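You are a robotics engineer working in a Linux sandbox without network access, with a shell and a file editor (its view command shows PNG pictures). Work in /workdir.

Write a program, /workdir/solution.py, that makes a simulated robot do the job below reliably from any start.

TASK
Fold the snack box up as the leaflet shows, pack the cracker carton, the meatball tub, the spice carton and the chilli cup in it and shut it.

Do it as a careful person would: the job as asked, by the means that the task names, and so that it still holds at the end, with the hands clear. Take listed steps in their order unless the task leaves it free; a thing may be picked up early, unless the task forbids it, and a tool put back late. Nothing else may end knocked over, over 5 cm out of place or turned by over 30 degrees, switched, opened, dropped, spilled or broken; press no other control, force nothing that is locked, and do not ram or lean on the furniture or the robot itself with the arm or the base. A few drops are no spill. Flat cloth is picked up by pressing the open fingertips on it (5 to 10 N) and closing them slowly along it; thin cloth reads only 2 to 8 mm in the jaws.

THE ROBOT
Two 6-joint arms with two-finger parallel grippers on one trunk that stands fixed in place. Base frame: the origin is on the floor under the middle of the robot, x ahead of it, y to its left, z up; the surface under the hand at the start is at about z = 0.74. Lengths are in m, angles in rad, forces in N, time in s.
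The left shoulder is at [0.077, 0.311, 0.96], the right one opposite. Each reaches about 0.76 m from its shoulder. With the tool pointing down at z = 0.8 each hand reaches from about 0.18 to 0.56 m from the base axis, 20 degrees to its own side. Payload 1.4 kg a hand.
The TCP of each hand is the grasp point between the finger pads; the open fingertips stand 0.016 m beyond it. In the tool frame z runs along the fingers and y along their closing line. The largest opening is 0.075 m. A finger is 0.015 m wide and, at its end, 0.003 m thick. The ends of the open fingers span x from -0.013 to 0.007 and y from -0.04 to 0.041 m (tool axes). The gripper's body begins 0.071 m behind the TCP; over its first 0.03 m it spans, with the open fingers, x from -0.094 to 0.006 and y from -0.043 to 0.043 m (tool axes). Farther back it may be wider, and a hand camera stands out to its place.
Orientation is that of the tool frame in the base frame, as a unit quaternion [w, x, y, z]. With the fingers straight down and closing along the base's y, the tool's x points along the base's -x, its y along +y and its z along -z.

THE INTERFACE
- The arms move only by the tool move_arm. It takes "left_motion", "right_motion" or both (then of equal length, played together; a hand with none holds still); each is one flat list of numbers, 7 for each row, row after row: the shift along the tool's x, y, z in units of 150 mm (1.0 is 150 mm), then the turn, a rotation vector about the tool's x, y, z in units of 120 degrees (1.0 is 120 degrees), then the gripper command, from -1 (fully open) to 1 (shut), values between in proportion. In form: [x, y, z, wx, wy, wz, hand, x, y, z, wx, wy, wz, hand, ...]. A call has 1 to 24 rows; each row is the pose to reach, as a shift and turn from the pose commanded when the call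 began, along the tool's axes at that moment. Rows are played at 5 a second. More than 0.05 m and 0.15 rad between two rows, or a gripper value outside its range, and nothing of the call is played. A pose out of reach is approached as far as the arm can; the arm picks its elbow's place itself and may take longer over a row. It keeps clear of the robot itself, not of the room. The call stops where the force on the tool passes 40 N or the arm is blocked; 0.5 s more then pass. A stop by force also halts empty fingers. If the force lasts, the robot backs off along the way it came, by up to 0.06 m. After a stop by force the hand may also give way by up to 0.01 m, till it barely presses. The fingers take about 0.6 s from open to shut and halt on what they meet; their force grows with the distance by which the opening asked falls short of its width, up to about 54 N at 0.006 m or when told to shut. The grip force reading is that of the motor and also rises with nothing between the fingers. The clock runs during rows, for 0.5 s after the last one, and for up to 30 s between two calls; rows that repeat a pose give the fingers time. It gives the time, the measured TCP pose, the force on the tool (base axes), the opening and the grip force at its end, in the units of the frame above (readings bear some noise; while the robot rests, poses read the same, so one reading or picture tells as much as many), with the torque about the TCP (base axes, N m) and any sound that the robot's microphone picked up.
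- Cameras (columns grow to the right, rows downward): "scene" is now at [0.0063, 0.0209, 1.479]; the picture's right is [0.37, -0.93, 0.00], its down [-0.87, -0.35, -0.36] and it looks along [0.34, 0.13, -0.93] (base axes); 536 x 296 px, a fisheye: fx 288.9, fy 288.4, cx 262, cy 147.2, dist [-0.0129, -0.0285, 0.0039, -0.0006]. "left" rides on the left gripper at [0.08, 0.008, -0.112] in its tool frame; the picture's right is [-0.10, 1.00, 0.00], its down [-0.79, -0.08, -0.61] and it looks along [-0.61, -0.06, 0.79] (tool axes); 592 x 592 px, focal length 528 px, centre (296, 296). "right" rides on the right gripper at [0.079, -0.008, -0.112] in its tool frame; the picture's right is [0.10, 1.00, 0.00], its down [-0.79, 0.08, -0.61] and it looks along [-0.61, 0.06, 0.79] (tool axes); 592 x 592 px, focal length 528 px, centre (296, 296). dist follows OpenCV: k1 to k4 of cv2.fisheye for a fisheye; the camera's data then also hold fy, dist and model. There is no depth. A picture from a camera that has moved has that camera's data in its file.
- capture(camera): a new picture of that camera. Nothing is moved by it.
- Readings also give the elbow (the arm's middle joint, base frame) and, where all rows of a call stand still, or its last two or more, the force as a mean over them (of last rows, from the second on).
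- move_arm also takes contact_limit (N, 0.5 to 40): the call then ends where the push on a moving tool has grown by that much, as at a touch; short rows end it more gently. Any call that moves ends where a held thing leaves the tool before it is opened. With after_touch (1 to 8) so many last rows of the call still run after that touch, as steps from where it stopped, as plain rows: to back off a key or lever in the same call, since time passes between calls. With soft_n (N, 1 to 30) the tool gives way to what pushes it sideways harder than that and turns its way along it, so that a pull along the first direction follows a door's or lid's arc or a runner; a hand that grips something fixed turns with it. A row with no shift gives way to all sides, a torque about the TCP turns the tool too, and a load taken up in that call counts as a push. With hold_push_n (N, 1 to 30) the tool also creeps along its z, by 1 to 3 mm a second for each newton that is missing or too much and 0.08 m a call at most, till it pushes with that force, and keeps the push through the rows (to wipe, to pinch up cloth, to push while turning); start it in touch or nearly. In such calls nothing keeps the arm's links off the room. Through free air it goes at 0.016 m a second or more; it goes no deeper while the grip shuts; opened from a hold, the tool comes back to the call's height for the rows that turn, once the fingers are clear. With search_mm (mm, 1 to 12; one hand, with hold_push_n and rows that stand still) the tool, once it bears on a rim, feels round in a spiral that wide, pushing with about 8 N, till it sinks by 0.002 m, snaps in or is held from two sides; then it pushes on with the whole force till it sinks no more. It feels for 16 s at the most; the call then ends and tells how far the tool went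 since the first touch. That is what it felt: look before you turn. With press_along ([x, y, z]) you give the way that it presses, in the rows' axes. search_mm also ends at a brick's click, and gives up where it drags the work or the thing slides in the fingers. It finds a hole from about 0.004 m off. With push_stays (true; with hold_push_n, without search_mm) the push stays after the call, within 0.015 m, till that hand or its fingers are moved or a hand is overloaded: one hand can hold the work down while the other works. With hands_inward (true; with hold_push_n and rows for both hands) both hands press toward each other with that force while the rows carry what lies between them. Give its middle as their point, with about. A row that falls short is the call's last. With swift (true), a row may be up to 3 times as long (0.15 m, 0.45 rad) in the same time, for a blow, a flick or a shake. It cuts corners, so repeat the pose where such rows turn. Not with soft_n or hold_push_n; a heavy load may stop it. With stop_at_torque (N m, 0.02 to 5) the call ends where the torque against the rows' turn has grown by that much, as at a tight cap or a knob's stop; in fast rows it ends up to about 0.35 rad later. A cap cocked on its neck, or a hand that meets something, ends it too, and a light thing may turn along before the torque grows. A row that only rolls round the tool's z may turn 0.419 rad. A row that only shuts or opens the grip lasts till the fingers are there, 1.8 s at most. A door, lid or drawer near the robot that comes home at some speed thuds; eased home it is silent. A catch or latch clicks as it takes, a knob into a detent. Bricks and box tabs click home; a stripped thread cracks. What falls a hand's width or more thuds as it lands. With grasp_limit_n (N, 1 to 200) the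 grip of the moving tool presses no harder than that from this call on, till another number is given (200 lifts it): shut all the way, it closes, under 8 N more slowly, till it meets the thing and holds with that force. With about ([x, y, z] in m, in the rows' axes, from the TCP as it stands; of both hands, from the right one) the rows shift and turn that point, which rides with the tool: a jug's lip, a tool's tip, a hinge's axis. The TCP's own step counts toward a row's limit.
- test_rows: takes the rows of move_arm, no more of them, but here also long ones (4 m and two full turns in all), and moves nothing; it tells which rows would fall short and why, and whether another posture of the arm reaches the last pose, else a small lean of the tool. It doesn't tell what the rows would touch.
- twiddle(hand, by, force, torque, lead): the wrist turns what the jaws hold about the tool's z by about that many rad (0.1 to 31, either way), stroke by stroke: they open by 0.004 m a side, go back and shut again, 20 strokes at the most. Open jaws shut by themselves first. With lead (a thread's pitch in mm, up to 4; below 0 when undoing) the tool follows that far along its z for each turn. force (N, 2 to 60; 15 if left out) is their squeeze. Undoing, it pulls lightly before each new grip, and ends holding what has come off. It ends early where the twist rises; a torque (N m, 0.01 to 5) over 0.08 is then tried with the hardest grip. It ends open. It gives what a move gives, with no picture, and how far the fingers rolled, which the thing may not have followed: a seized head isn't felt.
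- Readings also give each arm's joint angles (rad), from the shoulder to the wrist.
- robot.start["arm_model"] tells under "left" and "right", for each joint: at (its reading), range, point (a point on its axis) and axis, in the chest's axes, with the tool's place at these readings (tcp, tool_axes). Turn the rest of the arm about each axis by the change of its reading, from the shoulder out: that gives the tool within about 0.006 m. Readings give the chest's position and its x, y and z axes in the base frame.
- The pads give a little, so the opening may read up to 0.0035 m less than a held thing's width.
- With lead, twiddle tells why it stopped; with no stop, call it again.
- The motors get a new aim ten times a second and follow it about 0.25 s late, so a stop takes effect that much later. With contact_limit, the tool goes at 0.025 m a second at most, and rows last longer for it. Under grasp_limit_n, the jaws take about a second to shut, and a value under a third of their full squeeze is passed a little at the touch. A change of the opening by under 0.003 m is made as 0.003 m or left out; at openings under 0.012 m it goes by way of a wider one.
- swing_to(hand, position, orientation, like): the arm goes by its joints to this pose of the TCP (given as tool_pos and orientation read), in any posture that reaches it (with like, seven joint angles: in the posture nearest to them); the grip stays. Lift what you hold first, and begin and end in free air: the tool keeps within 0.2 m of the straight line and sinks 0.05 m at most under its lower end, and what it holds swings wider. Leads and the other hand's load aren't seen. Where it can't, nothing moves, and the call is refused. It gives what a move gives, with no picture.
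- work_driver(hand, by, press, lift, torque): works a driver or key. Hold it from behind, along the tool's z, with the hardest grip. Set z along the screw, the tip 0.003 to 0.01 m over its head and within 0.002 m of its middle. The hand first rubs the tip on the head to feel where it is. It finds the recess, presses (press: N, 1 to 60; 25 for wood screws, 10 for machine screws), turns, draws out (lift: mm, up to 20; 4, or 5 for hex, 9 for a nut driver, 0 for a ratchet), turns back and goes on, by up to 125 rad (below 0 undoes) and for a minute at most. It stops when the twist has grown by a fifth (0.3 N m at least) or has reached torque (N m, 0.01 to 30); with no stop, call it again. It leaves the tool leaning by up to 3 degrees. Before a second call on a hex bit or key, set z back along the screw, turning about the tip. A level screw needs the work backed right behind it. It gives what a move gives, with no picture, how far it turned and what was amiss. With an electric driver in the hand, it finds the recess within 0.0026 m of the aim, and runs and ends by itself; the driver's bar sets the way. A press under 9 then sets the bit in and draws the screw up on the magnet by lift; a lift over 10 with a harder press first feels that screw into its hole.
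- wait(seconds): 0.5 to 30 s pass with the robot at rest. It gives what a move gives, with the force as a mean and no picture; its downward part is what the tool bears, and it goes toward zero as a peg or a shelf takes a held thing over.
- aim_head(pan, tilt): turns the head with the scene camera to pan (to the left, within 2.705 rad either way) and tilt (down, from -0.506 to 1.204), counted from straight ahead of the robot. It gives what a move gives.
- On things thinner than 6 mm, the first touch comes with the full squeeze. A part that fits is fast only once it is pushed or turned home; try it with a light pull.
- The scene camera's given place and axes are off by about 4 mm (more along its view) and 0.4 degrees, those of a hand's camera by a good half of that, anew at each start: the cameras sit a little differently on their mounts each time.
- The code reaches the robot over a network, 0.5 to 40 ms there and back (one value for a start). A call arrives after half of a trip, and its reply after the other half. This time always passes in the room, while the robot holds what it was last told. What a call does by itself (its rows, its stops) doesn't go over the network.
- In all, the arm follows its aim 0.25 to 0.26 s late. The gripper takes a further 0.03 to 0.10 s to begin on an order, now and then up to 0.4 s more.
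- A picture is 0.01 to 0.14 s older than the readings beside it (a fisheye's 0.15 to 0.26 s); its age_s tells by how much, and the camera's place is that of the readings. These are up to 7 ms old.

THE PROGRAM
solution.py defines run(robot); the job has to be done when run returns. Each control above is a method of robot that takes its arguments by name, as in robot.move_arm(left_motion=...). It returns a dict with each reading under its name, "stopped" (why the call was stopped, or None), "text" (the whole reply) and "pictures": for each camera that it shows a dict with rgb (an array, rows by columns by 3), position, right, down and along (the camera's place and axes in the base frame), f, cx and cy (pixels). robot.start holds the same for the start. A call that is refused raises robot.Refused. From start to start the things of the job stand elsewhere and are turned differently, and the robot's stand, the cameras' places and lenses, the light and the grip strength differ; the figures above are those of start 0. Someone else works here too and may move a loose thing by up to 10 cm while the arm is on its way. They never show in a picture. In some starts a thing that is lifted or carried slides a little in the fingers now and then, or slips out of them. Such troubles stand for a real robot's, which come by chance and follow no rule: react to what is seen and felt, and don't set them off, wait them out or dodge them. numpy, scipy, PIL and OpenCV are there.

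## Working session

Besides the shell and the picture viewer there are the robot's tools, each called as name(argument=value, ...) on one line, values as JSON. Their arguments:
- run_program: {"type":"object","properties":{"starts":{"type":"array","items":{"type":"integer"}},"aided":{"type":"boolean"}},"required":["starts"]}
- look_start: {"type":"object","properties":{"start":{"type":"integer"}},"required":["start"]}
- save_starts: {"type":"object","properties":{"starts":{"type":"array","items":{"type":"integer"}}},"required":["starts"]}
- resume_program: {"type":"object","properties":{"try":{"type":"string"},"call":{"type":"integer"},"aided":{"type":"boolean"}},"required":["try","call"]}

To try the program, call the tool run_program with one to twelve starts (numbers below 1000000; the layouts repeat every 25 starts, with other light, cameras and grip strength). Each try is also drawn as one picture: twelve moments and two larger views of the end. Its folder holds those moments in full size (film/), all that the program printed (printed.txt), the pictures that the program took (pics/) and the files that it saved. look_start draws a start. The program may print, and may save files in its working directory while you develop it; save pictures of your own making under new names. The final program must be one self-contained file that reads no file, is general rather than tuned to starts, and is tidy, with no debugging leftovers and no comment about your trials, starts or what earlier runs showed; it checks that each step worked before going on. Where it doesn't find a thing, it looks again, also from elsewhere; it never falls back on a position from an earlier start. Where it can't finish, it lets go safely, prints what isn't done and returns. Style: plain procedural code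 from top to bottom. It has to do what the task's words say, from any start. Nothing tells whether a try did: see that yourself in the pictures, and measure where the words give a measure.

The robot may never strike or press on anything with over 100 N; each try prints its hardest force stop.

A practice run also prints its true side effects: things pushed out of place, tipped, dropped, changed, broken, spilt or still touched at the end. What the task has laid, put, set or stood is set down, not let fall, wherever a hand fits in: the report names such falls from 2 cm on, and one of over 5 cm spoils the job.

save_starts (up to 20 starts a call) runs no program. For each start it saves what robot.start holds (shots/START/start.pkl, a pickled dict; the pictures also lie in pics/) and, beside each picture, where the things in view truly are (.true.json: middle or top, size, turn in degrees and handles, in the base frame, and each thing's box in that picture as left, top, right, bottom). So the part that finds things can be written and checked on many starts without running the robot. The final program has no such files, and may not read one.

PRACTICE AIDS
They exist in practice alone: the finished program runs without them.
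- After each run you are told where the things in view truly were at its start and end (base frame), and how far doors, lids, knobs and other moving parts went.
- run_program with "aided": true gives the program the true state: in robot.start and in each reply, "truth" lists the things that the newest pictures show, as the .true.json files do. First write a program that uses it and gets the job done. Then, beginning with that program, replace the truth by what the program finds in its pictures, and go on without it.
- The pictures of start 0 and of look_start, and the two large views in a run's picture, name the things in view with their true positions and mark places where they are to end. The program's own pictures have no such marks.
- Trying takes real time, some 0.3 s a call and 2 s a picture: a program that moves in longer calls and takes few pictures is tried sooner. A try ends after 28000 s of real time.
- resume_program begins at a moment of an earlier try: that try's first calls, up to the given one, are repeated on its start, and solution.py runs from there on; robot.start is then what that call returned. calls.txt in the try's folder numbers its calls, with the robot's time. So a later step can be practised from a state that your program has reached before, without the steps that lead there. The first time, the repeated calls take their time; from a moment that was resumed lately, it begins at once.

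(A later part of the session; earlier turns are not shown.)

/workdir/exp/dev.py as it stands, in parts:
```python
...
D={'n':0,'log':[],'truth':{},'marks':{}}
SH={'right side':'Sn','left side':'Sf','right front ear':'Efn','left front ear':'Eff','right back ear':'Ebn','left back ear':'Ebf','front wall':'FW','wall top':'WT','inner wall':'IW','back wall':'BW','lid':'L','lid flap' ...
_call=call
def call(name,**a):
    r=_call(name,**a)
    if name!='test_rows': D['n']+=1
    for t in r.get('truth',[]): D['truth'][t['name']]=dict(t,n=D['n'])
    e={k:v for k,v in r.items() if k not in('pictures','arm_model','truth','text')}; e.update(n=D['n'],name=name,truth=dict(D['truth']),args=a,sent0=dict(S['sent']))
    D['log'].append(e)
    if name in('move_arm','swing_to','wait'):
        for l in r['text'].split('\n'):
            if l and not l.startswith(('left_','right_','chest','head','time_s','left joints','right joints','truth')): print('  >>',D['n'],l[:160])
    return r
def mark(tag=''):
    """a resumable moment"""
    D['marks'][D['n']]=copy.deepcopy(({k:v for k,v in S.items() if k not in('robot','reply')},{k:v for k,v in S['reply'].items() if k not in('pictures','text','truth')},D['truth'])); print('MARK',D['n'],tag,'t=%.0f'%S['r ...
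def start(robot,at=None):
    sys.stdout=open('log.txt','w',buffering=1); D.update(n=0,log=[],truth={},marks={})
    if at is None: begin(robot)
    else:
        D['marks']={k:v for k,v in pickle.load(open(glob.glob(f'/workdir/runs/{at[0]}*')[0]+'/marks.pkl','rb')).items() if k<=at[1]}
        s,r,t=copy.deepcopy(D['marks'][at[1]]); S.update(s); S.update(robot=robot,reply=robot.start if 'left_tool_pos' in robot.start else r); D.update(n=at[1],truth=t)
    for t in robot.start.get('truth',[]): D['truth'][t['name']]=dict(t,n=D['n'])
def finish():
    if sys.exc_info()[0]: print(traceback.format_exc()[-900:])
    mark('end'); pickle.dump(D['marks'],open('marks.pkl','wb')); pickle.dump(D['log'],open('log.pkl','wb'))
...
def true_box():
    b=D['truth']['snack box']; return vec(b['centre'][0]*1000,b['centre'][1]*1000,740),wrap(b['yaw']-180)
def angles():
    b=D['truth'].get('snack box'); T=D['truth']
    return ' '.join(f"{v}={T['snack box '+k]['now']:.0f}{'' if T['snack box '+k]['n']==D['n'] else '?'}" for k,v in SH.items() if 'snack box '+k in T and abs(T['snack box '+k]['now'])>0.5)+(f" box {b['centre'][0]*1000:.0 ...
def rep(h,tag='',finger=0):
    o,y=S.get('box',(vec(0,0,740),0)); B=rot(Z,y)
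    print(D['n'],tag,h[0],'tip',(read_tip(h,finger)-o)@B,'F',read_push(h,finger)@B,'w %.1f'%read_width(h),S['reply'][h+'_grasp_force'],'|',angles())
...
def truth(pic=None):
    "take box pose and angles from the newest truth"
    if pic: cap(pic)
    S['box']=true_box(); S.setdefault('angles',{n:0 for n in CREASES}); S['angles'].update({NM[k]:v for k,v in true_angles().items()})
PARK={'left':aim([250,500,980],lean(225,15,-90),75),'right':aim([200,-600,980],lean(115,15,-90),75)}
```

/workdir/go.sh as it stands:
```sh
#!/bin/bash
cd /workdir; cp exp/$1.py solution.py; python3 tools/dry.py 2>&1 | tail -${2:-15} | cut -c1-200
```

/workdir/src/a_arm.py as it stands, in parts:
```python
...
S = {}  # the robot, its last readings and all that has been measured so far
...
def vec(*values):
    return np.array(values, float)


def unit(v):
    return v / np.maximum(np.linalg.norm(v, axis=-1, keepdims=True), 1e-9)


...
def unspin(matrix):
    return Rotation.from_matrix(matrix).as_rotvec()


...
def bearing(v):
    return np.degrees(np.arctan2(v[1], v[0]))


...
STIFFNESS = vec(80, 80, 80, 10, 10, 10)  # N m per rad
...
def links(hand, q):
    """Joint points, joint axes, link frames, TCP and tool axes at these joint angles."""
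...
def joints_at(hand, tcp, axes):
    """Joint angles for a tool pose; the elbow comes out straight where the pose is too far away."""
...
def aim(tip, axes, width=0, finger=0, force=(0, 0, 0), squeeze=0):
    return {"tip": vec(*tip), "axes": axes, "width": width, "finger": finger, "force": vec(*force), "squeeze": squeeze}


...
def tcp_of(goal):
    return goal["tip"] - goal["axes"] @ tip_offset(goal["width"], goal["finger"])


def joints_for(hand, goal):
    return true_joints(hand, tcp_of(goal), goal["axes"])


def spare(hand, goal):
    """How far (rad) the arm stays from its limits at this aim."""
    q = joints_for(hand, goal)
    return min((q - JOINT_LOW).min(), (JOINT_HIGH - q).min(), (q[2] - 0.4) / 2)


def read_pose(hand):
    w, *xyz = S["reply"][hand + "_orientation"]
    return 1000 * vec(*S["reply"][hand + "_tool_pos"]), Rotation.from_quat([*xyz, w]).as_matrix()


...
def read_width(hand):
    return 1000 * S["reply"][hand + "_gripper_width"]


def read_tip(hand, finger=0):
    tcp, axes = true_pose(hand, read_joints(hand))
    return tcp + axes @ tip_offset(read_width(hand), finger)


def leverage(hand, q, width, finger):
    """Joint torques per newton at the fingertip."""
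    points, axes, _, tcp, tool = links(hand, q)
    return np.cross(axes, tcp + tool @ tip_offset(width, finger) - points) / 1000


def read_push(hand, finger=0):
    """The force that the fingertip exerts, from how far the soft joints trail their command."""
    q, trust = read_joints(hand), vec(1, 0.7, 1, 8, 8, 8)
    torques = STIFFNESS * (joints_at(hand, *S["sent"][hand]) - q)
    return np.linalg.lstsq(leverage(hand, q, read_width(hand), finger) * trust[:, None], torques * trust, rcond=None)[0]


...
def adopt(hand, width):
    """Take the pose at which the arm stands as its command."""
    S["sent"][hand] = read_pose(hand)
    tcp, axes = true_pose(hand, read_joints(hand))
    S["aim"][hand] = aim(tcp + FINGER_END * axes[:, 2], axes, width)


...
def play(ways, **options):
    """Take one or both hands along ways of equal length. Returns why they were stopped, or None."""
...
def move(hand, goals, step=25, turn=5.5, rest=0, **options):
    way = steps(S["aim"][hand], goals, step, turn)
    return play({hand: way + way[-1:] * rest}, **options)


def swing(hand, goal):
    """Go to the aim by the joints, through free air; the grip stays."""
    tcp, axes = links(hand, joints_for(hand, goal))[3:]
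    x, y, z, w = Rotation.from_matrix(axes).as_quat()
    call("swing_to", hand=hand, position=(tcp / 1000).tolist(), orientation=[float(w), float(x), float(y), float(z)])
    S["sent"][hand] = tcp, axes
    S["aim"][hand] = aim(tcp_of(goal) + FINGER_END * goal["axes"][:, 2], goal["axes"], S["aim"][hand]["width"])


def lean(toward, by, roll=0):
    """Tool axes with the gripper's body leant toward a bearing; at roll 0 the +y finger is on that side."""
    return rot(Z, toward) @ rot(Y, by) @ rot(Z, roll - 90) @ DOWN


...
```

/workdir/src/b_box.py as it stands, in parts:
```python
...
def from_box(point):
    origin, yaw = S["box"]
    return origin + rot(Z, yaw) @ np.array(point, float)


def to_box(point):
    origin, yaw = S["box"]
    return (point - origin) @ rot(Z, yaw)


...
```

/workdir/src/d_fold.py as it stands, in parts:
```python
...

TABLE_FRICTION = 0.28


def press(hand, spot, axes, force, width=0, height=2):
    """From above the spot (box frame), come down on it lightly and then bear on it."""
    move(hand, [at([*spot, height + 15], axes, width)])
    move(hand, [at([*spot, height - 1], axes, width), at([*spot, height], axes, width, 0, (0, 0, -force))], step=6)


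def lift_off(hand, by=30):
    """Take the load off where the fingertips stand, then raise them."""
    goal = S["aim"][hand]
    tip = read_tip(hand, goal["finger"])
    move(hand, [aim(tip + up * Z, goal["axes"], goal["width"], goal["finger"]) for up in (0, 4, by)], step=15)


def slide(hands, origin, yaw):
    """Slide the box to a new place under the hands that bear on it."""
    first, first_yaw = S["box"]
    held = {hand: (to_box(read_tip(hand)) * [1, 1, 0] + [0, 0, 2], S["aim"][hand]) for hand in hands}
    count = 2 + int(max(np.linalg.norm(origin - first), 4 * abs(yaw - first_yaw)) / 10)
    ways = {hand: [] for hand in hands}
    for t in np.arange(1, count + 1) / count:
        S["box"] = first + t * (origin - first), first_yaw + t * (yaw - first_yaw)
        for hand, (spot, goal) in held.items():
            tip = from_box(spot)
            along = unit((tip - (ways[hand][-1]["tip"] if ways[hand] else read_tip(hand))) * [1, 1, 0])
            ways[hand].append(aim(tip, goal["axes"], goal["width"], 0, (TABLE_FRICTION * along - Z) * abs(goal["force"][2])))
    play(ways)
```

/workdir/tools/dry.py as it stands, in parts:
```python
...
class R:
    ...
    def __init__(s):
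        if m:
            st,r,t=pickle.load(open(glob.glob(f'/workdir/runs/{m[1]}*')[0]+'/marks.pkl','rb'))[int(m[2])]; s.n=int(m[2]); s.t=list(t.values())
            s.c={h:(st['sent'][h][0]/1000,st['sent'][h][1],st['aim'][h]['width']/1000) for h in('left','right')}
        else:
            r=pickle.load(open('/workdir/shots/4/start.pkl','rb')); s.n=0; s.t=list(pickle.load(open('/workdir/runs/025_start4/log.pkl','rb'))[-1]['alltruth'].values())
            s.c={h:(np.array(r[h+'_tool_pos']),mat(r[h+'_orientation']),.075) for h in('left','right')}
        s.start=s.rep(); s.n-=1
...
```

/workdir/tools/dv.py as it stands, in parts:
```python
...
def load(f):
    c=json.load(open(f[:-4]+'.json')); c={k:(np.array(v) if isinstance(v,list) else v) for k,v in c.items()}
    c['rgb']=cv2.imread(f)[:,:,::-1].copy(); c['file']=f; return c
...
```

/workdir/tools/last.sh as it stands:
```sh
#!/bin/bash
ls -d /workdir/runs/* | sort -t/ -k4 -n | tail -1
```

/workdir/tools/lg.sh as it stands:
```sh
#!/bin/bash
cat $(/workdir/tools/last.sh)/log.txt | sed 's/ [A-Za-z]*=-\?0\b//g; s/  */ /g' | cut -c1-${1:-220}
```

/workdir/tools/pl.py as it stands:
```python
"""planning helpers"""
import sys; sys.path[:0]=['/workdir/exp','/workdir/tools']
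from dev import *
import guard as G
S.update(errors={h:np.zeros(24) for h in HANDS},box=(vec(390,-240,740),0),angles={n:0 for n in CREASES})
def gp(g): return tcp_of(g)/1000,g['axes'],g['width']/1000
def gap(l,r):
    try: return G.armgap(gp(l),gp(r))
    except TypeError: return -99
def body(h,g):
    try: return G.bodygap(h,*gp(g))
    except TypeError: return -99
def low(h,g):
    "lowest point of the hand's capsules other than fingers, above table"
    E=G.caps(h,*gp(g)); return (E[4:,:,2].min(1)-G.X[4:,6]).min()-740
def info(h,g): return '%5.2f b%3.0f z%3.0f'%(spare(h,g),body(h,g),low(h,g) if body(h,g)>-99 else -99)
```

View /workdir/start0/pics/000_scene.png

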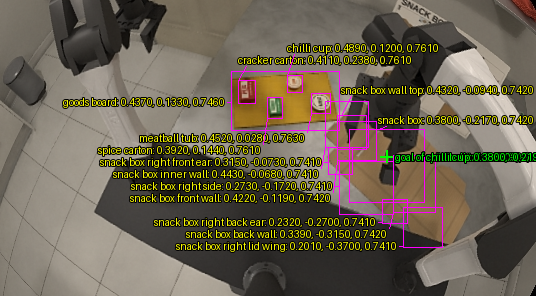

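```bash
cd /workdir; cat >> tools/pl.py <<'E'
import itertools
def cmd(h,g):
    "aim displaced as commanded with its force"
    q=joints_for(h,g); q=q+leverage(h,q,g['width'],g['finger'])@g['force']/STIFFNESS
    t,a=links(h,q)[3:]; return aim(t+a[:,2]*16,a,g['width'])
def holders(h,path,spots,towards,bys,rolls,width=0,F=12,top=5):
    out=[]
    for s,t,b,r in itertools.product(spots,towards,bys,rolls):
        g=at([*s,2],lean(t,b,r),width,0,(0,0,-F)); sp=spare(h,g)
        if sp<0.08: continue
        c=cmd(h,g)
        gp_=min(min(gap(x,p) if h=='left' else gap(p,x) for x in(g,c)) for p in path)
        out.append((round(min(gp_,body(h,c),low(h,g)+10,200*sp)),s,t,b,r,round(gp_),round(sp,2),round(low(h,g))))
    out.sort(key=lambda o:-o[0])
    for o in out[:top]: print(o)
E
cat > tmp/p1.py <<'E'
import sys; sys.path.insert(0,'/workdir/tools')
from pl import *
for nm,s,bx in(('far',1,385),('near',-1,415)):
  S['box']=(vec(bx,-240,740),0)
  for y in(0,40):
   for roll in (0,180):
    for w in (75,20):
      f=-1 if roll==0 else 1
      az=0 if s>0 else 180
      path=[at([s*(91.5+u),y,z],lean(az,a,roll),w,-f) for u,z,a in((55,1,0),(28,31,0),(0,33,-5),(-30,30,-10))]
      print(nm,y,roll,w,[info('right',p) for p in path])
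      if min(spare('right',p) for p in path)>0: holders('left',path,[(x,yy) for x in(-50,0,50) for yy in(40,70)],(90,110,130),(30,40,50),(-90,),top=2)
E
python3 tmp/p1.py
```

```text
far 0 0 75 [' 0.45 b255 z 83', ' 0.45 b228 z113', ' 0.44 b191 z117', ' 0.44 b153 z108']
(17, (-50, 70), 130, 50, -90, 18, np.float64(0.72), 7)
(16, (-50, 70), 110, 50, -90, 16, np.float64(0.72), 7)
far 0 0 20 [' 0.45 b282 z 83', ' 0.45 b256 z113', ' 0.45 b219 z119', ' 0.44 b181 z112']
(29, (-50, 40), 110, 40, -90, 29, np.float64(0.54), 30)
(29, (-50, 70), 130, 40, -90, 29, np.float64(0.62), 30)
far 0 180 75 [' 0.51 b261 z 83', ' 0.59 b234 z113', ' 0.73 b199 z105', ' 0.80 b162 z 92']
(5, (-50, 40), 110, 50, -90, 5, np.float64(0.65), 7)
(5, (-50, 40), 130, 50, -90, 5, np.float64(0.65), 7)
far 0 180 20 [' 0.41 b293 z 83', ' 0.50 b266 z113', ' 0.65 b231 z108', ' 0.78 b195 z 97']
(17, (-50, 70), 110, 50, -90, 17, np.float64(0.72), 7)
(15, (-50, 40), 130, 40, -90, 15, np.float64(0.53), 30)
far 40 0 75 [' 0.36 b255 z 83', ' 0.35 b228 z113', ' 0.34 b191 z117', ' 0.32 b153 z108']
(17, (-50, 40), 110, 50, -90, 18, np.float64(0.65), 7)
(14, (-50, 70), 130, 40, -90, 14, np.float64(0.62), 30)
far 40 0 20 [' 0.37 b282 z 83', ' 0.36 b256 z113', ' 0.35 b219 z119', ' 0.33 b181 z112']
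(30, (-50, 70), 110, 40, -90, 30, np.float64(0.62), 30)
(26, (-50, 70), 130, 40, -90, 26, np.float64(0.62), 30)
far 40 180 75 [' 0.47 b261 z 83', ' 0.55 b234 z113', ' 0.69 b199 z105', ' 0.82 b162 z 92']
(3, (-50, 40), 130, 50, -90, 3, np.float64(0.65), 7)
(1, (-50, 70), 130, 40, -90, 1, np.float64(0.62), 30)
far 40 180 20 [' 0.37 b293 z 83', ' 0.46 b266 z113', ' 0.62 b231 z108', ' 0.75 b195 z 97']
(19, (-50, 70), 130, 40, -90, 19, np.float64(0.62), 30)
(11, (-50, 40), 130, 50, -90, 11, np.float64(0.65), 7)
near 0 0 75 [' 0.68 b 73 z 83', ' 0.82 b100 z113', ' 0.80 b136 z117', ' 0.67 b174 z108']
(5, (0, 70), 90, 50, -90, 5, np.float64(0.48), 7)
(3, (50, 70), 110, 50, -90, 3, np.float64(0.46), 7)
near 0 0 20 [' 0.57 b 50 z 83', ' 0.71 b 77 z113', ' 0.83 b112 z119', ' 0.72 b150 z112']
(14, (50, 70), 90, 50, -90, 14, np.float64(0.32), 7)
(9, (50, 70), 110, 50, -90, 9, np.float64(0.46), 7)
near 0 180 75 [' 0.42 b 67 z 83', ' 0.43 b 95 z113', ' 0.44 b132 z105', ' 0.44 b171 z 92']
(18, (50, 70), 110, 40, -90, 18, np.float64(0.31), 30)
(12, (50, 40), 90, 50, -90, 12, np.float64(0.21), 7)
near 0 180 20 [' 0.42 b 39 z 83', ' 0.42 b 68 z113', ' 0.43 b106 z108', ' 0.44 b145 z 97']
(33, (50, 70), 110, 40, -90, 33, np.float64(0.31), 30)
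(30, (50, 70), 90, 40, -90, 33, np.float64(0.15), 30)
near 40 0 75 [' 0.76 b 73 z 83', ' 0.88 b100 z113', ' 0.77 b136 z117', ' 0.64 b174 z108']
(-21, (50, 70), 90, 50, -90, -21, np.float64(0.32), 7)
(-28, (-50, 70), 130, 50, -90, -28, np.float64(0.68), 7)
near 40 0 20 [' 0.66 b 50 z 83', ' 0.79 b 77 z113', ' 0.83 b112 z119', ' 0.69 b150 z112']
(-8, (50, 70), 90, 50, -90, -8, np.float64(0.32), 7)
(-22, (50, 40), 90, 50, -90, -22, np.float64(0.21), 7)
near 40 180 75 [' 0.26 b 67 z 83', ' 0.29 b 95 z113', ' 0.31 b132 z105', ' 0.34 b171 z 92']
(17, (50, 70), 90, 50, -90, 20, np.float64(0.32), 7)
(2, (50, 70), 110, 50, -90, 2, np.float64(0.46), 7)
near 40 180 20 [' 0.24 b 39 z 83', ' 0.26 b 68 z113', ' 0.30 b106 z108', ' 0.33 b145 z 97']
(17, (0, 70), 90, 50, -90, 17, np.float64(0.48), 7)
(17, (50, 70), 90, 50, -90, 23, np.float64(0.32), 7)
```

```bash
cd /workdir; grep -l -i "sweep\|138\|39" exp/e*.py; cat exp/e8.py | head -40; python3 - <<'E'
import pickle,numpy as np
np.set_printoptions(precision=0,suppress=True)
print(pickle.load(open('/workdir/tmp/guard.pkl','rb')))
E
```

```text
exp/e11.py
exp/e3.py
import sys; sys.path.insert(0,'/workdir/exp')
from lib import *
def run(robot):
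    begin(robot,('009_start4',4))
    try:
        S.o,S.B=boxframe()
        Rr=lean(-140,25,-90)
        for r in (0,90,180,-90): print(r,margin('right',*tipcmd('right',[0,-30,0],lean(-140,25,r),0)[:2]),margin('left',*tipcmd('left',[-50,186,0],lean(90,20,r),0)[:2]))
        Rr=lean(-140,25,90) if margin('right',*tipcmd('right',[0,-30,0],lean(-140,25,90),0)[:2])>0 else Rr
        swing('right',*tipcmd('right',[0,-30,60],Rr,0)[:2])
        tg('right',[0,-30,15],Rr,0); tg('right',[0,-30,0],Rr,0,F=(0,0,-20),n=6); rep('right')
        roll=0 if margin('left',*tipcmd('left',[-50,186,0],lean(90,20,0),0)[:2])>0.1 else 180; sd=1 if roll==0 else -1
        g=0.075
        swing('left',*tipcmd('left',[-50,200,70],lean(90,20,roll),g,sd)[:2]); cap('scene'); cap('left')
        for t,N in ((20,5),(20,10),(10,8),(30,8)):
            R=lean(90,t,roll)
            tg('left',[-50,200,20],R,g,sd); tg('left',[-50,200,2],R,g,sd,F=(0,0,-3),n=4); rep('left','down',sd)
            tg('left',[-50,186,2],R,g,sd,F=(0,-N,-1),n=5); rep('left','push',sd)
            for a in (4,8,12,18,25):
                c,s=np.cos(np.radians(a)),np.sin(np.radians(a))
                tg('left',[-50,81.5+104.5*c,2+104.5*s],R,g,sd,F=(0,-N*c,1),n=1); rep('left',a,sd)
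                if a>=8 and now('FW')<1: break
            tg('left',[-50,205,45],R,g,sd); rep('left','rest',sd)
            if now('FW')>5: break
        cap('scene')
    finally: end()
[[  12.    7.   47.  -24.    1.  -60.    0.]
 [  10.   -5.   16.  -42.  -34.  -72.    1.]
 [  -0.    4.   -7. -105.   21.  -58.    1.]
 [   3.   11.    8. -101.  -28.  -59.    1.]
 [   1.  -67.  -66.  -35.   78.  -87.    1.]
 [ -83.  -51.  -88.  -89.   51.  -80.    1.]
 [ -36.  -16. -127.  -57.   13. -128.    1.]
 [  95.   -2. -129.   79.    9.  -94.    5.]
 [ -14.  -22. -104.   99.   27. -135.    2.]
 [   3.   -3.  -16.    8.   -6.   78.   24.]
 [ -65.   -2.    6.  -61.    5.   -9.   47.]
 [ -25.   32.   38.  -21.   -5.   74.   26.]
 [-238.  -92.  -26.  -24.  -40.  -35.  -17.]]
```

```bash
cd /workdir; cat exp/e11.py | cut -c1-220; grep -n "def tg" -A12 exp/lib.py | cut -c1-200
```

```text
import sys; sys.path.insert(0,'/workdir/exp')
from lib import *
def run(robot):
    begin(robot,('023_start4',88))
    try:
        S.o,S.B=boxframe(); h='right'
        roll=bestroll(h,[[72,-30,2]],0,-10,(0,180))
        R=lean(0,-5,roll); g=0
        e=lambda a,r=49.7:np.array([91.5+r*np.cos(np.radians(a)),-10,1+r*np.sin(np.radians(a))])
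        pt=lambda a:e(a,39)+[3*np.sin(np.radians(a)),0,1]
        for amax in (140,160,180):
            S.dq[h]*=0
            sv(h,[135,-10,70],R,g);sv(h,[130,-10,36],R,g)
            for a in range(70,amax+1,10):
                sv(h,pt(a),R,g,step=0.01,it=1 if a<amax else 3); 
                if a>=amax-20 or amax==140: rep(h,a)
            if amax==180: cap('scene')
            for a in range(amax,50,-10):
                sv(h,pt(a),R,g,step=0.006,gain=1)
                if amax==180: rep(h,a)
            S.dq[h]*=0; sv(h,[135,-10,70],R,g); rep(h,'rest')
    finally: end()
99:def tgo(h,tip,R,g,side=0,**k):
100-    p,R,g=tipcmd(h,tip,R,g,side); return go(h,p,R,g,**k)
101-def rep(h,tag='',side=0):
102-    p,R=pose(h); c=S.cmd[h]
103-    print(S.n,tag,h[0],'tip',tipnow(h,side).round(1),'err',((p-c[0])@S.B*1000).round(1),'F',S.r[h+'_wrist_force'],'w %.1f'%(S.r[h+'_gripper_width']*1000),S.r[h+'_grasp_force'],'|',angles(S.r))
104-PL=([0.25,0.5,1.0],Rz(45)@Ry(-15)@DOWN);PR=([0.2,-0.6,1.0],Rz(-65)@Ry(-15)@DOWN)
105-def now(k):
106-    n='snack box '+{v:a for a,v in SH.items()}[k]
107-    return S.truth[n]['now']
108-KJ=np.array([80,80,80,10,10,10.])
109-def loaded(h,p,R,pt,F):
110-    """command that leaves the tool at p,R while it pushes with F at pt"""
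111-    q=ik(h,p,R); P,AX,p0,R0,_=chain(h,q)
--
117:def tg(h,tip,R,g,side=0,F=(0,0,0),**k): return go(h,*tc(h,tip,R,g,side,F),**k)
118-def tp(h,L,**k):
119-    kw={a:k.pop(a) for a in list(k) if a not in('step','turn','n')}
120-    return play({h:path(h,[tc(h,*l) for l in L],**k)},**kw)
121-def lean(az,t,roll=0):
122-    """tool body displaced toward azimuth az (deg) by t deg; closing line along az for roll 0 (+y finger toward az)"""
123-    return Rz(az)@Ry(t)@Rz(-90+roll)@DOWN
124-def bestroll(h,tips,az,t,rolls):
125-    return max(rolls,key=lambda r:min(margin(h,*tipcmd(h,p,lean(az,t,r),0)[:2]) for p in tips))
126-def press(h,xy,R,g,Fd=15,z=2,sw=False,up=50):
127-    if sw: swing(h,*tipcmd(h,[*xy,up],R,g)[:2])
128-    tg(h,[*xy,up],R,g); tg(h,[*xy,z+14],R,g); tg(h,[*xy,z-8],R,g,n=4); t=tipnow(h)
129-    tg(h,[t[0],t[1],z-2],R,g,F=(0,0,-Fd),n=3); rep(h,'press')
```

```bash
cd /workdir; cat > exp/ops.py <<'E'
from dev import *
def edge_frame(name,along):
    "points by their distance outward from the crease and their height; the bearing outward; the panel's length and slope"
    _,crease,out,outline=PANELS[name]; out=vec(*out,0); hinge=vec(*crease,0)@out; L=(np.array(outline)@out[:2]).max(); th=S['angles'][name]
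    if name=='inner wall': L=183.5; hinge=WALL_Y; th+=S['angles']['wall top']
    return (lambda u,z:out*(hinge+u)+np.cross(Z,out)*along+z*Z),out,hinge,L-hinge,th
def reach(h,g,up=50):
    if np.linalg.norm(unspin(g['axes'].T@S['aim'][h]['axes']))>1: swing(h,dict(g,tip=g['tip']+up*Z))
def stroke(h,name,along,roll,N=14,Fd=23,s=17,sq=14,inc=(15,28,40),turn=3):
    pt,out,hinge,L,th=edge_frame(name,along); az=bearing(out); f=-1 if roll==0 else 1
    R=lambda a:lean(az,-a,roll); w=s+L*np.cos(np.radians(th))
    g=at(pt(w-s+9,30),R(-5),w+2,-f); reach(h,g)
    move(h,[g],grasp_limit_n=N)
    move(h,[at(pt(w-s+9,-1),R(-5),w+2,-f),at(pt(w-s+9,0),R(-5),w+2,-f,(0,0,-3)),at(pt(w-s,0),R(-5),w+2,-f,-3*Z-2*out)],step=6)
    u=to_box(read_tip(h,-f))@out-hinge-(w+2)
    move(h,[at(pt(u,2),R(-1.8),w+2,f,(0,0,-4)),at(pt(u,2),R(-4),w+2,f,(0,0,-Fd))]); rep(h,'in',f)
    move(h,[at(pt(u+1,2),R(-4),w,f,(0,0,-Fd),sq)],rest=3); rep(h,'shut',f)
    w=read_width(h)
    for a in inc:
        move(h,[at(pt(u+1,2),R(a),w-3*a/40,f,(0,0,-Fd),sq)],turn=turn); rep(h,a,f)
        if read_width(h)<w-3*a/40-sq+1: break
    t=to_box(read_tip(h,f))*[1,1,0]; w=read_width(h)
    move(h,[at(t+2*Z,R(a),w+3,f,(0,0,-6)),at(t+2*Z,R(a),w+8,f),at(t+25*Z,R(a),w+8,f),at(t+60*Z,R(0),w+8,f)],step=15); print('rest',angles()); truth()
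def sweep(h,name,along,roll,N=5,w=60):
    pt,out,hinge,L,th=edge_frame(name,along); az=bearing(out); f=1 if roll==0 else -1
    c=lambda a:np.cos(np.radians(a)); s=lambda a:np.sin(np.radians(a))
    R=lean(az,5,roll); z0=max(1.5,L*s(th)-12)
    move(h,[at(pt(L*c(th)+10,50),R,w,f),at(pt(L*c(th)+10,z0+8),R,w,f)]); move(h,[at(pt(L*c(th)+10,z0),R,w,f)],step=4)
    F=lambda a,n:-n*(c(a)*out+s(a)*Z)+2*(c(a)*Z-s(a)*out)
    move(h,[at(pt(L*c(th),z0),R,w,f,-N*out)],step=4); rep(h,'edge',f)
    for a in np.linspace(th,60,4)[1:]:
        move(h,[at(pt(L*c(a),z0+L*(s(a)-s(th))),R,w,f,F(a,N*c(a)))],step=4); rep(h,'%.0f'%a,f)
    for a in (90,115,135):
        move(h,[at(pt(38*c(a)+s(a),1+38*s(a)-c(a)),lean(az,0,roll),w,f,F(a,0)*(2 if a==135 else 1))],step=5); rep(h,a,f)
    move(h,[at(pt(38*c(a)+s(a),1+38*s(a)-c(a)),lean(az,0,roll),w,f) for a in(110,90,70)],step=6)
    move(h,[at(pt(16,65),lean(az,0,roll),w,f)]); print('rest',angles()); truth()
def hold(h,spot,axes,F=12,w=0):
    swing(h,at([*spot,70],axes,w)); press(h,spot,axes,F,w)
def park(h):
    lift_off(h,70); swing(h,PARK[h])
E
cat > exp/g1.py <<'E'
import sys; sys.path.insert(0,'/workdir/exp')
from ops import *
def run(robot):
    start(robot,('028',30)); h='right'
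    try:
        truth('scene')
        stroke(h,'far side',0,0); mark('scooped')
        move(h,[at([160,30,70],lean(0,5,0),60,1)])
        hold('left',(-50,70),lean(120,42,-90))
        sweep(h,'far side',30,0); park('left'); truth('scene'); mark('far')
        g=at([0,0,80],lean(180,0,180),0); reach(h,g); move(h,[g]); press(h,(0,0),lean(180,0,180),8)
        slide([h],S['box'][0]+vec(45,0,0),S['box'][1]); lift_off(h,70); truth('scene'); print(angles()); mark('moved')
        stroke(h,'near side',0,180); mark('scooped')
        move(h,[at([-160,0,70],lean(180,5,180),60,-1)])
        hold('left',(50,70),lean(105,42,-90))
        sweep(h,'near side',0,180); park('left'); truth('scene')
    finally: finish()
E
./go.sh g1
```

```text
call 65 ['run:13'] row 4 right body 2 .. row 5 right body -11
call 66 ['run:13'] row 0 right body -5 .. row 3 right body -5
```

resume_program(try="runs/028_start4", call=30, aided=true)

```text
start 4: the program ran to its end; ended at 127 s after 57 calls; force stops 0; side effects: none; picture: runs/030_start4/film.png
truly, at the start (base frame, m): snack box middle [0.392, -0.187, 0.741], turned -180.0 degrees; cracker carton middle [0.344, 0.103, 0.761], turned 144.0 degrees; snack box inside top [0.392, -0.189, 0.743], turned -180.0 degrees; meatball tub middle [0.513, 0.233, 0.762], turned 144.0 degrees; spice carton middle [0.437, 0.128, 0.76], turned 144.0 degrees; chilli cup middle [0.414, 0.225, 0.761], turned 144.0 degrees; snack box right front ear middle [0.275, -0.08, 0.741], turned to -0.0 degrees (shut 90.0, open 0.0); snack box right side middle [0.275, -0.187, 0.741], turned to 0.0 degrees (shut 90.0, open 0.0); goods board middle [0.426, 0.173, 0.746], turned 144.0 degrees; snack box front wall middle [0.391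, -0.081, 0.741], turned to -0.0 degrees (shut 90.0, open 0.0); snack box wall top middle [0.391, -0.053, 0.741], turned to -0.0 degrees (shut 90.0, open 0.0); snack box inner wall middle [0.391, -0.025, 0.741], turned to -0.0 degrees (shut 90.0, open 0.0); snack box right back ear middle [0.276, -0.293, 0.741], turned to 0.0 degrees (shut 90.0, open 0.0); snack box back wall middle [0.392, -0.293, 0.741], turned to -0.0 degrees (shut 90.0, open 0.0); snack box left front ear middle [0.507, -0.079, 0.741], turned to -0.0 degrees (shut 90.0, open 0.0); snack box left side middle [0.508, -0.186, 0.741], turned to 0.0 degrees (shut 90.0, open 0.0)
truly, at the end (base frame, m): snack box middle [0.371, -0.237, 0.742], turned 178.0 degrees; cracker carton middle [0.344, 0.103, 0.761], turned 144.0 degrees; snack box inside top [0.371, -0.239, 0.743], turned 178.0 degrees; meatball tub middle [0.513, 0.233, 0.762], turned 144.0 degrees; spice carton middle [0.437, 0.128, 0.76], turned 144.0 degrees; chilli cup middle [0.414, 0.225, 0.761], turned 144.0 degrees; snack box right side middle [0.255, -0.233, 0.742], turned to 0.0 degrees (shut 90.0, open 0.0); snack box front wall middle [0.375, -0.131, 0.742], turned to 0.1 degrees (shut 90.0, open 0.0); snack box back wall middle [0.367, -0.343, 0.742], turned to -0.0 degrees (shut 90.0, open 0.0); snack box right front ear middle [0.259, -0.125, 0.742], turned to 0.1 degrees (shut 90.0, open 0.0); snack box right back ear middle [0.251, -0.338, 0.742], turned to 0.0 degrees (shut 90.0, open 0.0); snack box wall top middle [0.376, -0.103, 0.742], turned to 0.1 degrees (shut 90.0, open 0.0); snack box left side middle [0.476, -0.241, 0.762], turned to 56.9 degrees (shut 90.0, open 0.0); snack box inner wall middle [0.377, -0.075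, 0.742], turned to -0.0 degrees (shut 90.0, open 0.0); snack box left front ear middle [0.48, -0.133, 0.762], turned to 0.0 degrees (shut 90.0, open 0.0); snack box left back ear middle [0.472, -0.346, 0.762], turned to 0.0 degrees (shut 90.0, open 0.0)
truly, parts that move: snack box right front ear turns from 90 (shut) to 0 (open) degrees: -0 at the start, -0 to 0.1 on the way, 0.1 at the end; snack box right side turns from 90 (shut) to 0 (open) degrees: 0 at the start, 0 to 0 on the way, 0 at the end; snack box front wall turns from 90 (shut) to 0 (open) degrees: -0 at the start, -0 to 0.2 on the way, 0.1 at the end; snack box wall top turns from 90 (shut) to 0 (open) degrees: -0 at the start, -0 to 0.1 on the way, 0.1 at the end; snack box inner wall turns from 90 (shut) to 0 (open) degrees: -0 at the start, -0 to -0 on the way, -0 at the end; snack box right back ear turns from 90 (shut) to 0 (open) degrees: 0 at the start, 0 to 0 on the way, 0 at the end; snack box back wall turns from 90 (shut) to 0 (open) degrees: -0 at the start, -0.2 to -0 on the way, -0 at the end; snack box left front ear turns from 90 (shut) to 0 (open) degrees: -0 at the start, -0 to -0 on the way, 0 at the end
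```

```bash
cd /workdir; tools/lg.sh
```

```text
35 in r tip [78.3 -3.2 -1.7] F [ -0.6 0.2 -20.9] w 67.5 0.0 | box 386 -235 1 y0 t0
36 shut r tip [87.4 -1.5 -1.7] F [ 0.1 0. -19.6] w 55.2 9.2 | box 389 -235 0 y0 t0
37 15 r tip [80.2 -1.9 -3.2] F [ -1.4 -0.8 -19.1] w 54.0 9.6 | Sf=23 box 389 -234 0 y0 t0
 >> 38 stops so far: 1
 >> 38 stopped in row 5 (right hand): the arm was blocked (hand on something outside); the commanded pose is now the measured one
38 28 r tip [91.2 -0.4 4.3] F [0. 0. 0.] w 38.5 0.1 | Sf=8 box 386 -235 1 y0 t0
 >> 39 stops so far: 1
rest Sf=8 box 384 -235 0 y0 t0
MARK 39 scooped t=56
 >> 40 stops so far: 1
 >> 41 stops so far: 1
 >> 42 stops so far: 1
 >> 43 stops so far: 1
 >> 44 stops so far: 1
 >> 45 stops so far: 1
 >> 46 stops so far: 1
46 edge r tip [135.9 28.8 -0.6] F [-4.2 0.7 0.1] w 60.9 2.5 | Sf=8 box 383 -235 1 y0 t0
 >> 47 stops so far: 1
47 26 r tip [133.8 27.6 5.7] F [-5.6 0.2 2.9] w 61.1 3.2 | Sf=15 box 382 -236 1 y-1 t0
 >> 48 stops so far: 1
48 43 r tip [128.2 22.8 14.5] F [-5.5 0.9 3.6] w 61.1 3.1 | Sf=26 box 379 -237 1 y-2 t0
 >> 49 stops so far: 1
49 60 r tip [122.6 21.1 23.2] F [-4.7 1.2 3.6] w 61.1 2.6 | Sf=37 box 377 -238 1 y-3 t0
 >> 50 stops so far: 1
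50 90 r tip [106. 21.3 37.1] F [-3. 1.5 0.4] w 60.9 2.0 | Sf=64 box 377 -238 1 y-3 t0
 >> 51 stops so far: 1
51 115 r tip [96.1 22. 39.9] F [-2.8 2.3 -2. ] w 60.9 1.8 | Sf=76 box 377 -238 1 y-3 t0
 >> 52 stops so far: 1
52 135 r tip [70.2 25. 28.6] F [-2.8 1.7 -3.2] w 60.7 2.2 | Sf=115 box 377 -238 0 y-3 t0
 >> 53 stops so far: 1
 >> 54 stops so far: 1
rest Sf=58 box 377 -238 1 y-3 t0
 >> 55 stops so far: 1
 >> 56 stops so far: 1
MARK 57 far t=81
 >> 58 stops so far: 1
 >> 59 stops so far: 1
 >> 60 stops so far: 1
 >> 61 stops so far: 1
 >> 62 stops so far: 1
Sf=57 box 376 -238 1 y-3 t0
MARK 63 moved t=90
 >> 64 stops so far: 1
 >> 65 stops so far: 1
 >> 66 right hand out of reach, approached as far as the arm can: row 4 (row 4: the arm would meet the robot's body; short by 0.011 m and 0.035 rad)
 >> 66 stops so far: 1
66 in r tip [-88. -7.6 2.8] F [ 6.8 5.2 -45.6] w 68.1 0.7 | Sf=57 box 376 -238 0 y-3 t0
 >> 67 right hand out of reach, approached as far as the arm can: row 1 (row 1: the arm would meet the robot's body; short by 0.005 m and 0.017 rad)
 >> 67 stops so far: 1
67 shut r tip [-94.1 -8.1 2.7] F [ 6.2 7.1 -51.1] w 53.9 0.4 | Sf=57 box 372 -237 0 y-2 t0
 >> 68 stops so far: 1
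68 15 r tip [-59.9 -9.6 3.8] F [ -1.3 3. -26.9] w 38.9 0.1 | Sf=57 box 371 -238 0 y-2 t0
 >> 69 stops so far: 1
rest Sf=57 box 372 -238 1 y-2 t0
MARK 69 scooped t=102
 >> 70 stops so far: 1
 >> 71 stops so far: 1
 >> 72 stops so far: 1
 >> 73 stops so far: 1
 >> 74 stops so far: 1
 >> 75 stops so far: 1
 >> 76 stops so far: 1
76 edge r tip [-59.8 12. 31.7] F [ 9.9 8.6 -32.8] w 59.7 0.0 | Sf=57 box 371 -237 1 y-2 t0
 >> 77 stops so far: 1
77 20 r tip [-54.9 11.2 52.3] F [ 8. 6.4 -25.4] w 59.7 0.0 | Sf=57 box 371 -237 1 y-2 t0
 >> 78 stops so far: 1
78 40 r tip [-58.2 10.4 63.3] F [ 5. 4.8 -19.9] w 59.7 0.0 | Sf=57 box 371 -237 1 y-2 t0
 >> 79 stops so far: 1
79 60 r tip [-60.4 5.4 68.8] F [ 4.6 4.9 -22.2] w 59.7 0.1 | Sf=57 box 371 -237 1 y-2 t0
 >> 80 stops so far: 1
80 90 r tip [-43.6 8. 64.9] F [ 2.5 5.3 -22.6] w 59.7 0.0 | Sf=57 box 371 -237 1 y-2 t0
 >> 81 stops so far: 1
81 115 r tip [-29.1 5.7 61.5] F [ 2.7 4.7 -23.4] w 59.7 0.0 | Sf=57 box 371 -237 1 y-2 t0
 >> 82 stops so far: 1
82 135 r tip [-8.6 5.2 55.3] F [ 4. 4.6 -23.9] w 59.7 0.0 | Sf=57 box 371 -237 1 y-2 t0
 >> 83 stops so far: 1
 >> 84 stops so far: 1
rest Sf=57 box 371 -237 1 y-2 t0
 >> 85 stops so far: 1
 >> 86 stops so far: 1
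MARK 87 end t=127
```

```bash
cd /workdir; sed -i "s/'right joints','truth'))/'right joints','truth','stops so far'))/" exp/dev.py; cat > tools/tips.py <<'E'
"""tips.py run hand first last: tip, push per call from log.pkl"""
import sys; sys.path.insert(0,'/workdir/exp')
from dev import *
d=glob.glob('/workdir/runs/'+sys.argv[1]+'*')[0]; L=pickle.load(open(d+'/log.pkl','rb')); M=pickle.load(open(d+'/marks.pkl','rb')); S.update(M[max(M)][0]); h=sys.argv[2]
for e,nx in zip(L,L[1:]):
    if int(sys.argv[3])<=e['n']<=int(sys.argv[4]) and 'left_tool_pos' in e:
        S['reply']=e; S['sent']=nx['sent0']; D['truth']=e['truth']; D['n']=e['n']; S['box']=true_box(); rep(h,e['name'][:4])
E
python3 tools/tips.py 030 right 57 66 | sed 's/  */ /g'; grep -n "slide\|press" runs/02[678]*/log.txt | head; head -8 runs/028_start4/log.txt
```

```text
58 move r tip [-8.8 -2.1 77.7] F [ 1.9 1.5 -2.4] w 42.8 0.0 | Sf=57 box 377 -238 1 y-3 t0
59 move r tip [-13. -3.1 13. ] F [ 1.5 1.6 -2.5] w 15.8 0.1 | Sf=57 box 377 -238 1 y-3 t0
60 move r tip [-14. -4.7 2. ] F [ 1.1 1.2 -7.9] w 0.0 40.0 | Sf=57 box 377 -238 0 y-3 t0
61 move r tip [-10.8 -5. 1.4] F [ 5.6 1.4 -12.1] w 0.0 39.7 | Sf=57 box 377 -238 0 y-3 t0
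62 move r tip [-18.6 -7.6 70.7] F [ 1.8 0.8 -1. ] w 0.0 40.3 | Sf=57 box 376 -238 1 y-3 t0
64 move r tip [-125. -3.1 36.8] F [ 4.8 4.7 -17.6] w 67.9 0.1 | Sf=57 box 376 -238 1 y-3 t0
65 move r tip [-106.3 -3.7 7.3] F [ 5.7 5.4 -19.6] w 67.9 0.0 | Sf=57 box 376 -238 1 y-3 t0
66 move r tip [-122. -7.5 3.1] F [ 0.7 5.1 -43.6] w 68.1 0.7 | Sf=57 box 376 -238 0 y-3 t0
runs/027_start4/log.txt:1:6 pressed r tip [ -0.7 -19.6   2.4] F [-0.1 -0.3 -5.9] w 75.0 0.0 |  box 392 -187 0 y0 t0
runs/027_start4/log.txt:5:9 pressed r tip [ -0.4 -19.8   2.5] F [-0.3 -0.3 -5.4] w 74.8 0.1 |  box 391 -197 0 y0 t0
runs/027_start4/log.txt:9:12 pressed r tip [ -0.5 -19.1   3.4] F [-0.1  0.3 -2.8] w 75.0 0.0 |  box 389 -199 0 y0 t0
runs/027_start4/log.txt:13:15 pressed r tip [ -0.1 -20.2   2.9] F [-0.3 -0.2 -2.7] w 74.8 0.1 |  box 389 -205 0 y0 t0
25  l tip [  6.8 110.2   4.5] F [-3.3  0.4 -5.8] w 0.0 33.2 |  box 389 -223 1 y6 t0
25  r tip [ -24.8 -193.7    0.8] F [ 4.  -0.  -6.8] w 0.0 40.4 |  box 389 -223 1 y6 t0
26  l tip [ -5.7 116.7   3.4] F [  4.5  -4.2 -11.8] w 0.0 33.5 |  box 387 -235 1 y0 t0
26  r tip [ -14.1 -194.4    2.4] F [-2.7 -0.5 -6.6] w 0.0 39.5 |  box 387 -235 1 y0 t0
 box 386 -235 1 y0 t0
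MARK 30 placed t=42
far side
33 edge r tip [142.1   1.9  -0.9] F [-2.4 -0.1 -1.7] w 66.3 1.5 |  box 386 -235 1 y0 t0
```

```bash
cd /workdir; python3 - <<'E'
import re
s=open('src/a_arm.py').read()
s=s.replace('''    torques = STIFFNESS * (joints_at(hand, *S["sent"][hand]) - q)
''','''    torques = STIFFNESS * (joints_at(hand, *S["sent"][hand]) - S["sense"][hand] * S["lag"][hand] - q)
''')
s=s.replace('''    S["sent"][hand] = read_pose(hand)
    tcp, axes = true_pose''','''    S["sent"][hand], S["sense"][hand] = read_pose(hand), np.zeros(6)
    tcp, axes = true_pose''')
s=s.replace('''def swing(hand, goal):''','''def across(v, goal):
    """What is left of v beside the direction in which the aim pushes."""
    return v - unit(goal["force"]) * (v @ unit(goal["force"]))


def work(ways, firm=6, close=2):
    """Take the soft arms along their ways against what they meet, step by step.

    Each hand pushes as its aim says and, across that, with up to firm more to keep to its way.
    Returns how far the hands stay from the last aims.
    """
    for left in range(len(next(iter(ways.values()))), 0, -1):
        goals = {hand: way[-left] for hand, way in ways.items()}
        for _ in range(4):
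            extra = {hand: across(read_push(hand, goal["finger"]), goal) for hand, goal in goals.items()}
            play({hand: [dict(goal, force=goal["force"] + unit(extra[hand]) * min(firm, np.linalg.norm(extra[hand])))]
                  for hand, goal in goals.items()})
            miss = max(np.linalg.norm(across(read_tip(hand, goal["finger"]) - goal["tip"], goal)) for hand, goal in goals.items())
            if miss < (close if left == 1 else 6):
                break
        S["aim"].update(goals)
    return miss


def swing(hand, goal):''')
s=s.replace('''    S["sent"][hand] = tcp, axes
    S["aim"][hand] = aim(tcp_of(goal)''','''    S["sent"][hand], S["sense"][hand] = (tcp, axes), np.zeros(6)
    S["aim"][hand] = aim(tcp_of(goal)''')
open('src/a_arm.py','w').write(s)
s=open('src/d_fold.py').read()
i=s.index('    ways = {hand: [] for hand in hands}')
s=s[:i]+'''    ways = {hand: [] for hand in hands}
    for t in np.arange(1, count + 1) / count:
        S["box"] = first + t * (origin - first), first_yaw + t * (yaw - first_yaw)
        for hand, (spot, goal) in held.items():
            ways[hand].append(dict(goal, tip=from_box(spot)))
    work(ways)
'''
s=s.replace('TABLE_FRICTION = 0.28\n\n\n','\n')
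open('src/d_fold.py','w').write(s)
s=open('exp/ops.py').read()
i=s.index('def sweep'); j=s.index('def hold')
s=s[:i]+'''OTHER={'left':'right','right':'left'}
def both(h,way,**k):
    m=work({h:way,OTHER[h]:[S['aim'][OTHER[h]]]*len(way)},**k); rep(h,'miss %.1f'%m,way[-1]['finger']); return m
def sweep(h,name,along,roll,N=5,w=60):
    pt,out,hinge,L,th=edge_frame(name,along); az=bearing(out); f=1 if roll==0 else -1
    c=lambda a:np.cos(np.radians(a)); s=lambda a:np.sin(np.radians(a))
    R=lean(az,5,roll); z0=max(1.5,L*s(th)-12)
    move(h,[at(pt(L*c(th)+10,50),R,w,f),at(pt(L*c(th)+10,z0+8),R,w,f)]); move(h,[at(pt(L*c(th)+10,z0),R,w,f)],step=4)
    move(h,[at(pt(L*c(th),z0),R,w,f,-N*out)],step=4); rep(h,'edge',f)
    both(h,[at(pt(L*c(a),z0+L*(s(a)-s(th))),R,w,f,-N*c(a)*(c(a)*out+s(a)*Z)) for a in np.linspace(th,65,7)[1:]],close=6)
    both(h,[at(pt(38*c(a)+s(a),1+38*s(a)-c(a)),lean(az,0,roll),w,f) for a in(75,90,105,120,135)])
    move(h,[at(pt(38*c(a)+s(a),1+38*s(a)-c(a)),lean(az,0,roll),w,f) for a in(120,110,90,70)],step=5)
    move(h,[at(pt(16,65),lean(az,0,roll),w,f)]); print('rest',angles()); truth()
'''+s[j:]
s=s.replace('''    if np.linalg.norm(unspin(g['axes'].T@S['aim'][h]['axes']))>1: swing(h,dict(g,tip=g['tip']+up*Z))''','''    swing(h,dict(g,tip=g['tip']+up*Z))''').replace("inc=(15,28,40),turn=3","inc=(14,28),turn=5")
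open('exp/ops.py','w').write(s)
E
cat > exp/g1.py <<'E'
import sys; sys.path.insert(0,'/workdir/exp')
from ops import *
def run(robot):
    start(robot,('030',39)); h='right'
    try:
        truth('scene')
        swing(h,at([160,30,70],lean(0,5,0),60,1))
        hold('left',(-50,70),lean(120,42,-90))
        sweep(h,'far side',30,0); park('left'); truth('scene'); mark('far')
        g=at([0,0,80],lean(180,0,180),0); swing(h,g); press(h,(0,0),lean(180,0,180),8)
        slide([h],S['box'][0]+vec(45,0,0),S['box'][1]); rep(h); lift_off(h,70); truth('scene'); print(angles()); mark('moved')
        stroke(h,'near side',0,180); mark('scooped')
        swing(h,at([-160,0,70],lean(180,5,180),60,-1))
        hold('left',(50,70),lean(105,42,-90))
        sweep(h,'near side',0,180); park('left'); truth('scene')
    finally: finish()
E
./go.sh g1
```

```text
call 129 ['run:12'] row 4 right body -0 .. row 5 right body -13
call 130 ['run:12'] row 0 right body -6 .. row 3 right body -6
```

resume_program(try="runs/030_start4", call=39, aided=true)

```text
start 4: the program ran to its end; ended at 150 s after 91 calls; force stops 0; side effects: none; picture: runs/031_start4/film.png
truly, at the start (base frame, m): snack box middle [0.392, -0.187, 0.741], turned -180.0 degrees; cracker carton middle [0.344, 0.103, 0.761], turned 144.0 degrees; snack box inside top [0.392, -0.189, 0.743], turned -180.0 degrees; meatball tub middle [0.513, 0.233, 0.762], turned 144.0 degrees; spice carton middle [0.437, 0.128, 0.76], turned 144.0 degrees; chilli cup middle [0.414, 0.225, 0.761], turned 144.0 degrees; snack box right front ear middle [0.275, -0.08, 0.741], turned to -0.0 degrees (shut 90.0, open 0.0); snack box right side middle [0.275, -0.187, 0.741], turned to 0.0 degrees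 (shut 90.0, open 0.0); goods board middle [0.426, 0.173, 0.746], turned 144.0 degrees; snack box front wall middle [0.391, -0.081, 0.741], turned to -0.0 degrees (shut 90.0, open 0.0); snack box wall top middle [0.391, -0.053, 0.741], turned to -0.0 degrees (shut 90.0, open 0.0); snack box inner wall middle [0.391, -0.025, 0.741], turned to -0.0 degrees (shut 90.0, open 0.0); snack box right back ear middle [0.276, -0.293, 0.741], turned to 0.0 degrees (shut 90.0, open 0.0); snack box back wall middle [0.392, -0.293, 0.741], turned to -0.0 degrees (shut 90.0, open 0.0); snack box left front ear middle [0.507, -0.079, 0.741], turned to -0.0 degrees (shut 90.0, open 0.0); snack box left side middle [0.508, -0.186, 0.741], turned to 0.0 degrees (shut 90.0, open 0.0)
truly, at the end (base frame, m): snack box middle [0.388, -0.236, 0.742], turned 179.0 degrees; cracker carton middle [0.344, 0.103, 0.761], turned 144.0 degrees; snack box inside top [0.388, -0.237, 0.743], turned 179.0 degrees; meatball tub middle [0.513, 0.233, 0.762], turned 144.0 degrees; spice carton middle [0.437, 0.128, 0.76], turned 144.0 degrees; chilli cup middle [0.414, 0.225, 0.761], turned 144.0 degrees; snack box right side middle [0.272, -0.233, 0.742], turned to 0.4 degrees (shut 90.0, open 0.0); snack box right front ear middle [0.274, -0.126, 0.742], turned to 0.0 degrees (shut 90.0, open 0.0); snack box right back ear middle [0.27, -0.339, 0.742], turned to 0.0 degrees (shut 90.0, open 0.0); snack box front wall middle [0.39, -0.129, 0.742], turned to 0.0 degrees (shut 90.0, open 0.0); snack box back wall middle [0.386, -0.342, 0.742], turned to -0.0 degrees (shut 90.0, open 0.0); snack box wall top middle [0.391, -0.102, 0.742], turned to 0.1 degrees (shut 90.0, open 0.0); snack box left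 side middle [0.488, -0.238, 0.765], turned to 70.9 degrees (shut 90.0, open 0.0); snack box inner wall middle [0.391, -0.074, 0.742], turned to -0.0 degrees (shut 90.0, open 0.0); snack box left front ear middle [0.49, -0.13, 0.765], turned to -0.0 degrees (shut 90.0, open 0.0); snack box left back ear middle [0.485, -0.343, 0.765], turned to 0.0 degrees (shut 90.0, open 0.0)
truly, parts that move: snack box right front ear turns from 90 (shut) to 0 (open) degrees: -0 at the start, -0 to -0 on the way, 0 at the end; snack box right side turns from 90 (shut) to 0 (open) degrees: 0 at the start, 0 to 0.4 on the way, 0.4 at the end; snack box front wall turns from 90 (shut) to 0 (open) degrees: -0 at the start, -0 to 0.2 on the way, 0 at the end; snack box wall top turns from 90 (shut) to 0 (open) degrees: -0 at the start, -0 to 0.1 on the way, 0.1 at the end; snack box inner wall turns from 90 (shut) to 0 (open) degrees: -0 at the start, -0 to -0 on the way, -0 at the end; snack box right back ear turns from 90 (shut) to 0 (open) degrees: 0 at the start, 0 to 0 on the way, 0 at the end; snack box back wall turns from 90 (shut) to 0 (open) degrees: -0 at the start, -0.1 to -0 on the way, -0 at the end; snack box left front ear turns from 90 (shut) to 0 (open) degrees: -0 at the start, -0 to -0 on the way, -0 at the end
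```

```bash
cd /workdir; tools/lg.sh
```

```text
47 edge r tip [136. 30.5 1. ] F [-5. -0.1 0.8] w 60.4 2.5 | Sf=9 box 383 -235 1 y0 t0
53 miss 4.8 r tip [107.2 27.8 38.1] F [-5. 1.4 -0.5] w 60.3 2.4 | Sf=66 box 381 -237 1 y-1 t0
61 miss 2.6 r tip [63. 30.5 28.3] F [-3.2 -0. -1.9] w 60.1 1.8 | Sf=132 box 381 -237 0 y-2 t0
rest Sf=71 box 381 -238 1 y-2 t0
MARK 66 far t=84
87 r tip [ 4.4 -0.1 1.6] F [-1.5 0.2 -5.9] w 0.0 40.2 | Sf=71 box 385 -234 0 y-2 t0
Sf=71 box 383 -235 1 y-2 t0
MARK 89 moved t=104
 >> 93 right hand out of reach, approached as far as the arm can: row 5 (row 5: the arm would meet the robot's body; short by 0.017 m and 0.052 rad)
93 in r tip [-87.2 -0.5 1.1] F [ 2.5 1.8 -30.1] w 67.6 0.4 | Sf=71 box 383 -235 0 y-2 t0
94 shut r tip [-92. -1.4 1.6] F [ 1.6 1.7 -29.6] w 54.4 6.3 | Sf=71 box 380 -234 0 y-2 t0
95 14 r tip [-90.6 -2.4 2.7] F [ -0.6 0.8 -24.9] w 39.4 0.0 | Sf=71 box 382 -235 0 y-2 t0
rest Sf=71 box 384 -235 1 y-2 t0
MARK 96 scooped t=116
103 edge r tip [-135.5 -0.8 1.4] F [4.4 0.3 0.1] w 60.6 1.7 | Sf=71 box 386 -235 1 y-2 t0
120 miss 4.2 r tip [-107.2 -0.7 44.8] F [ 0.3 -0.3 -0.4] w 60.1 0.1 | Sf=71 box 388 -235 1 y-1 t0
125 miss 0.7 r tip [-65.6 -0.5 28.6] F [-0.1 -0.1 0.3] w 60.1 0.0 | Sf=71 box 388 -236 0 y-1 t0
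rest Sf=71 box 388 -236 0 y-1 t0
MARK 130 end t=150
```

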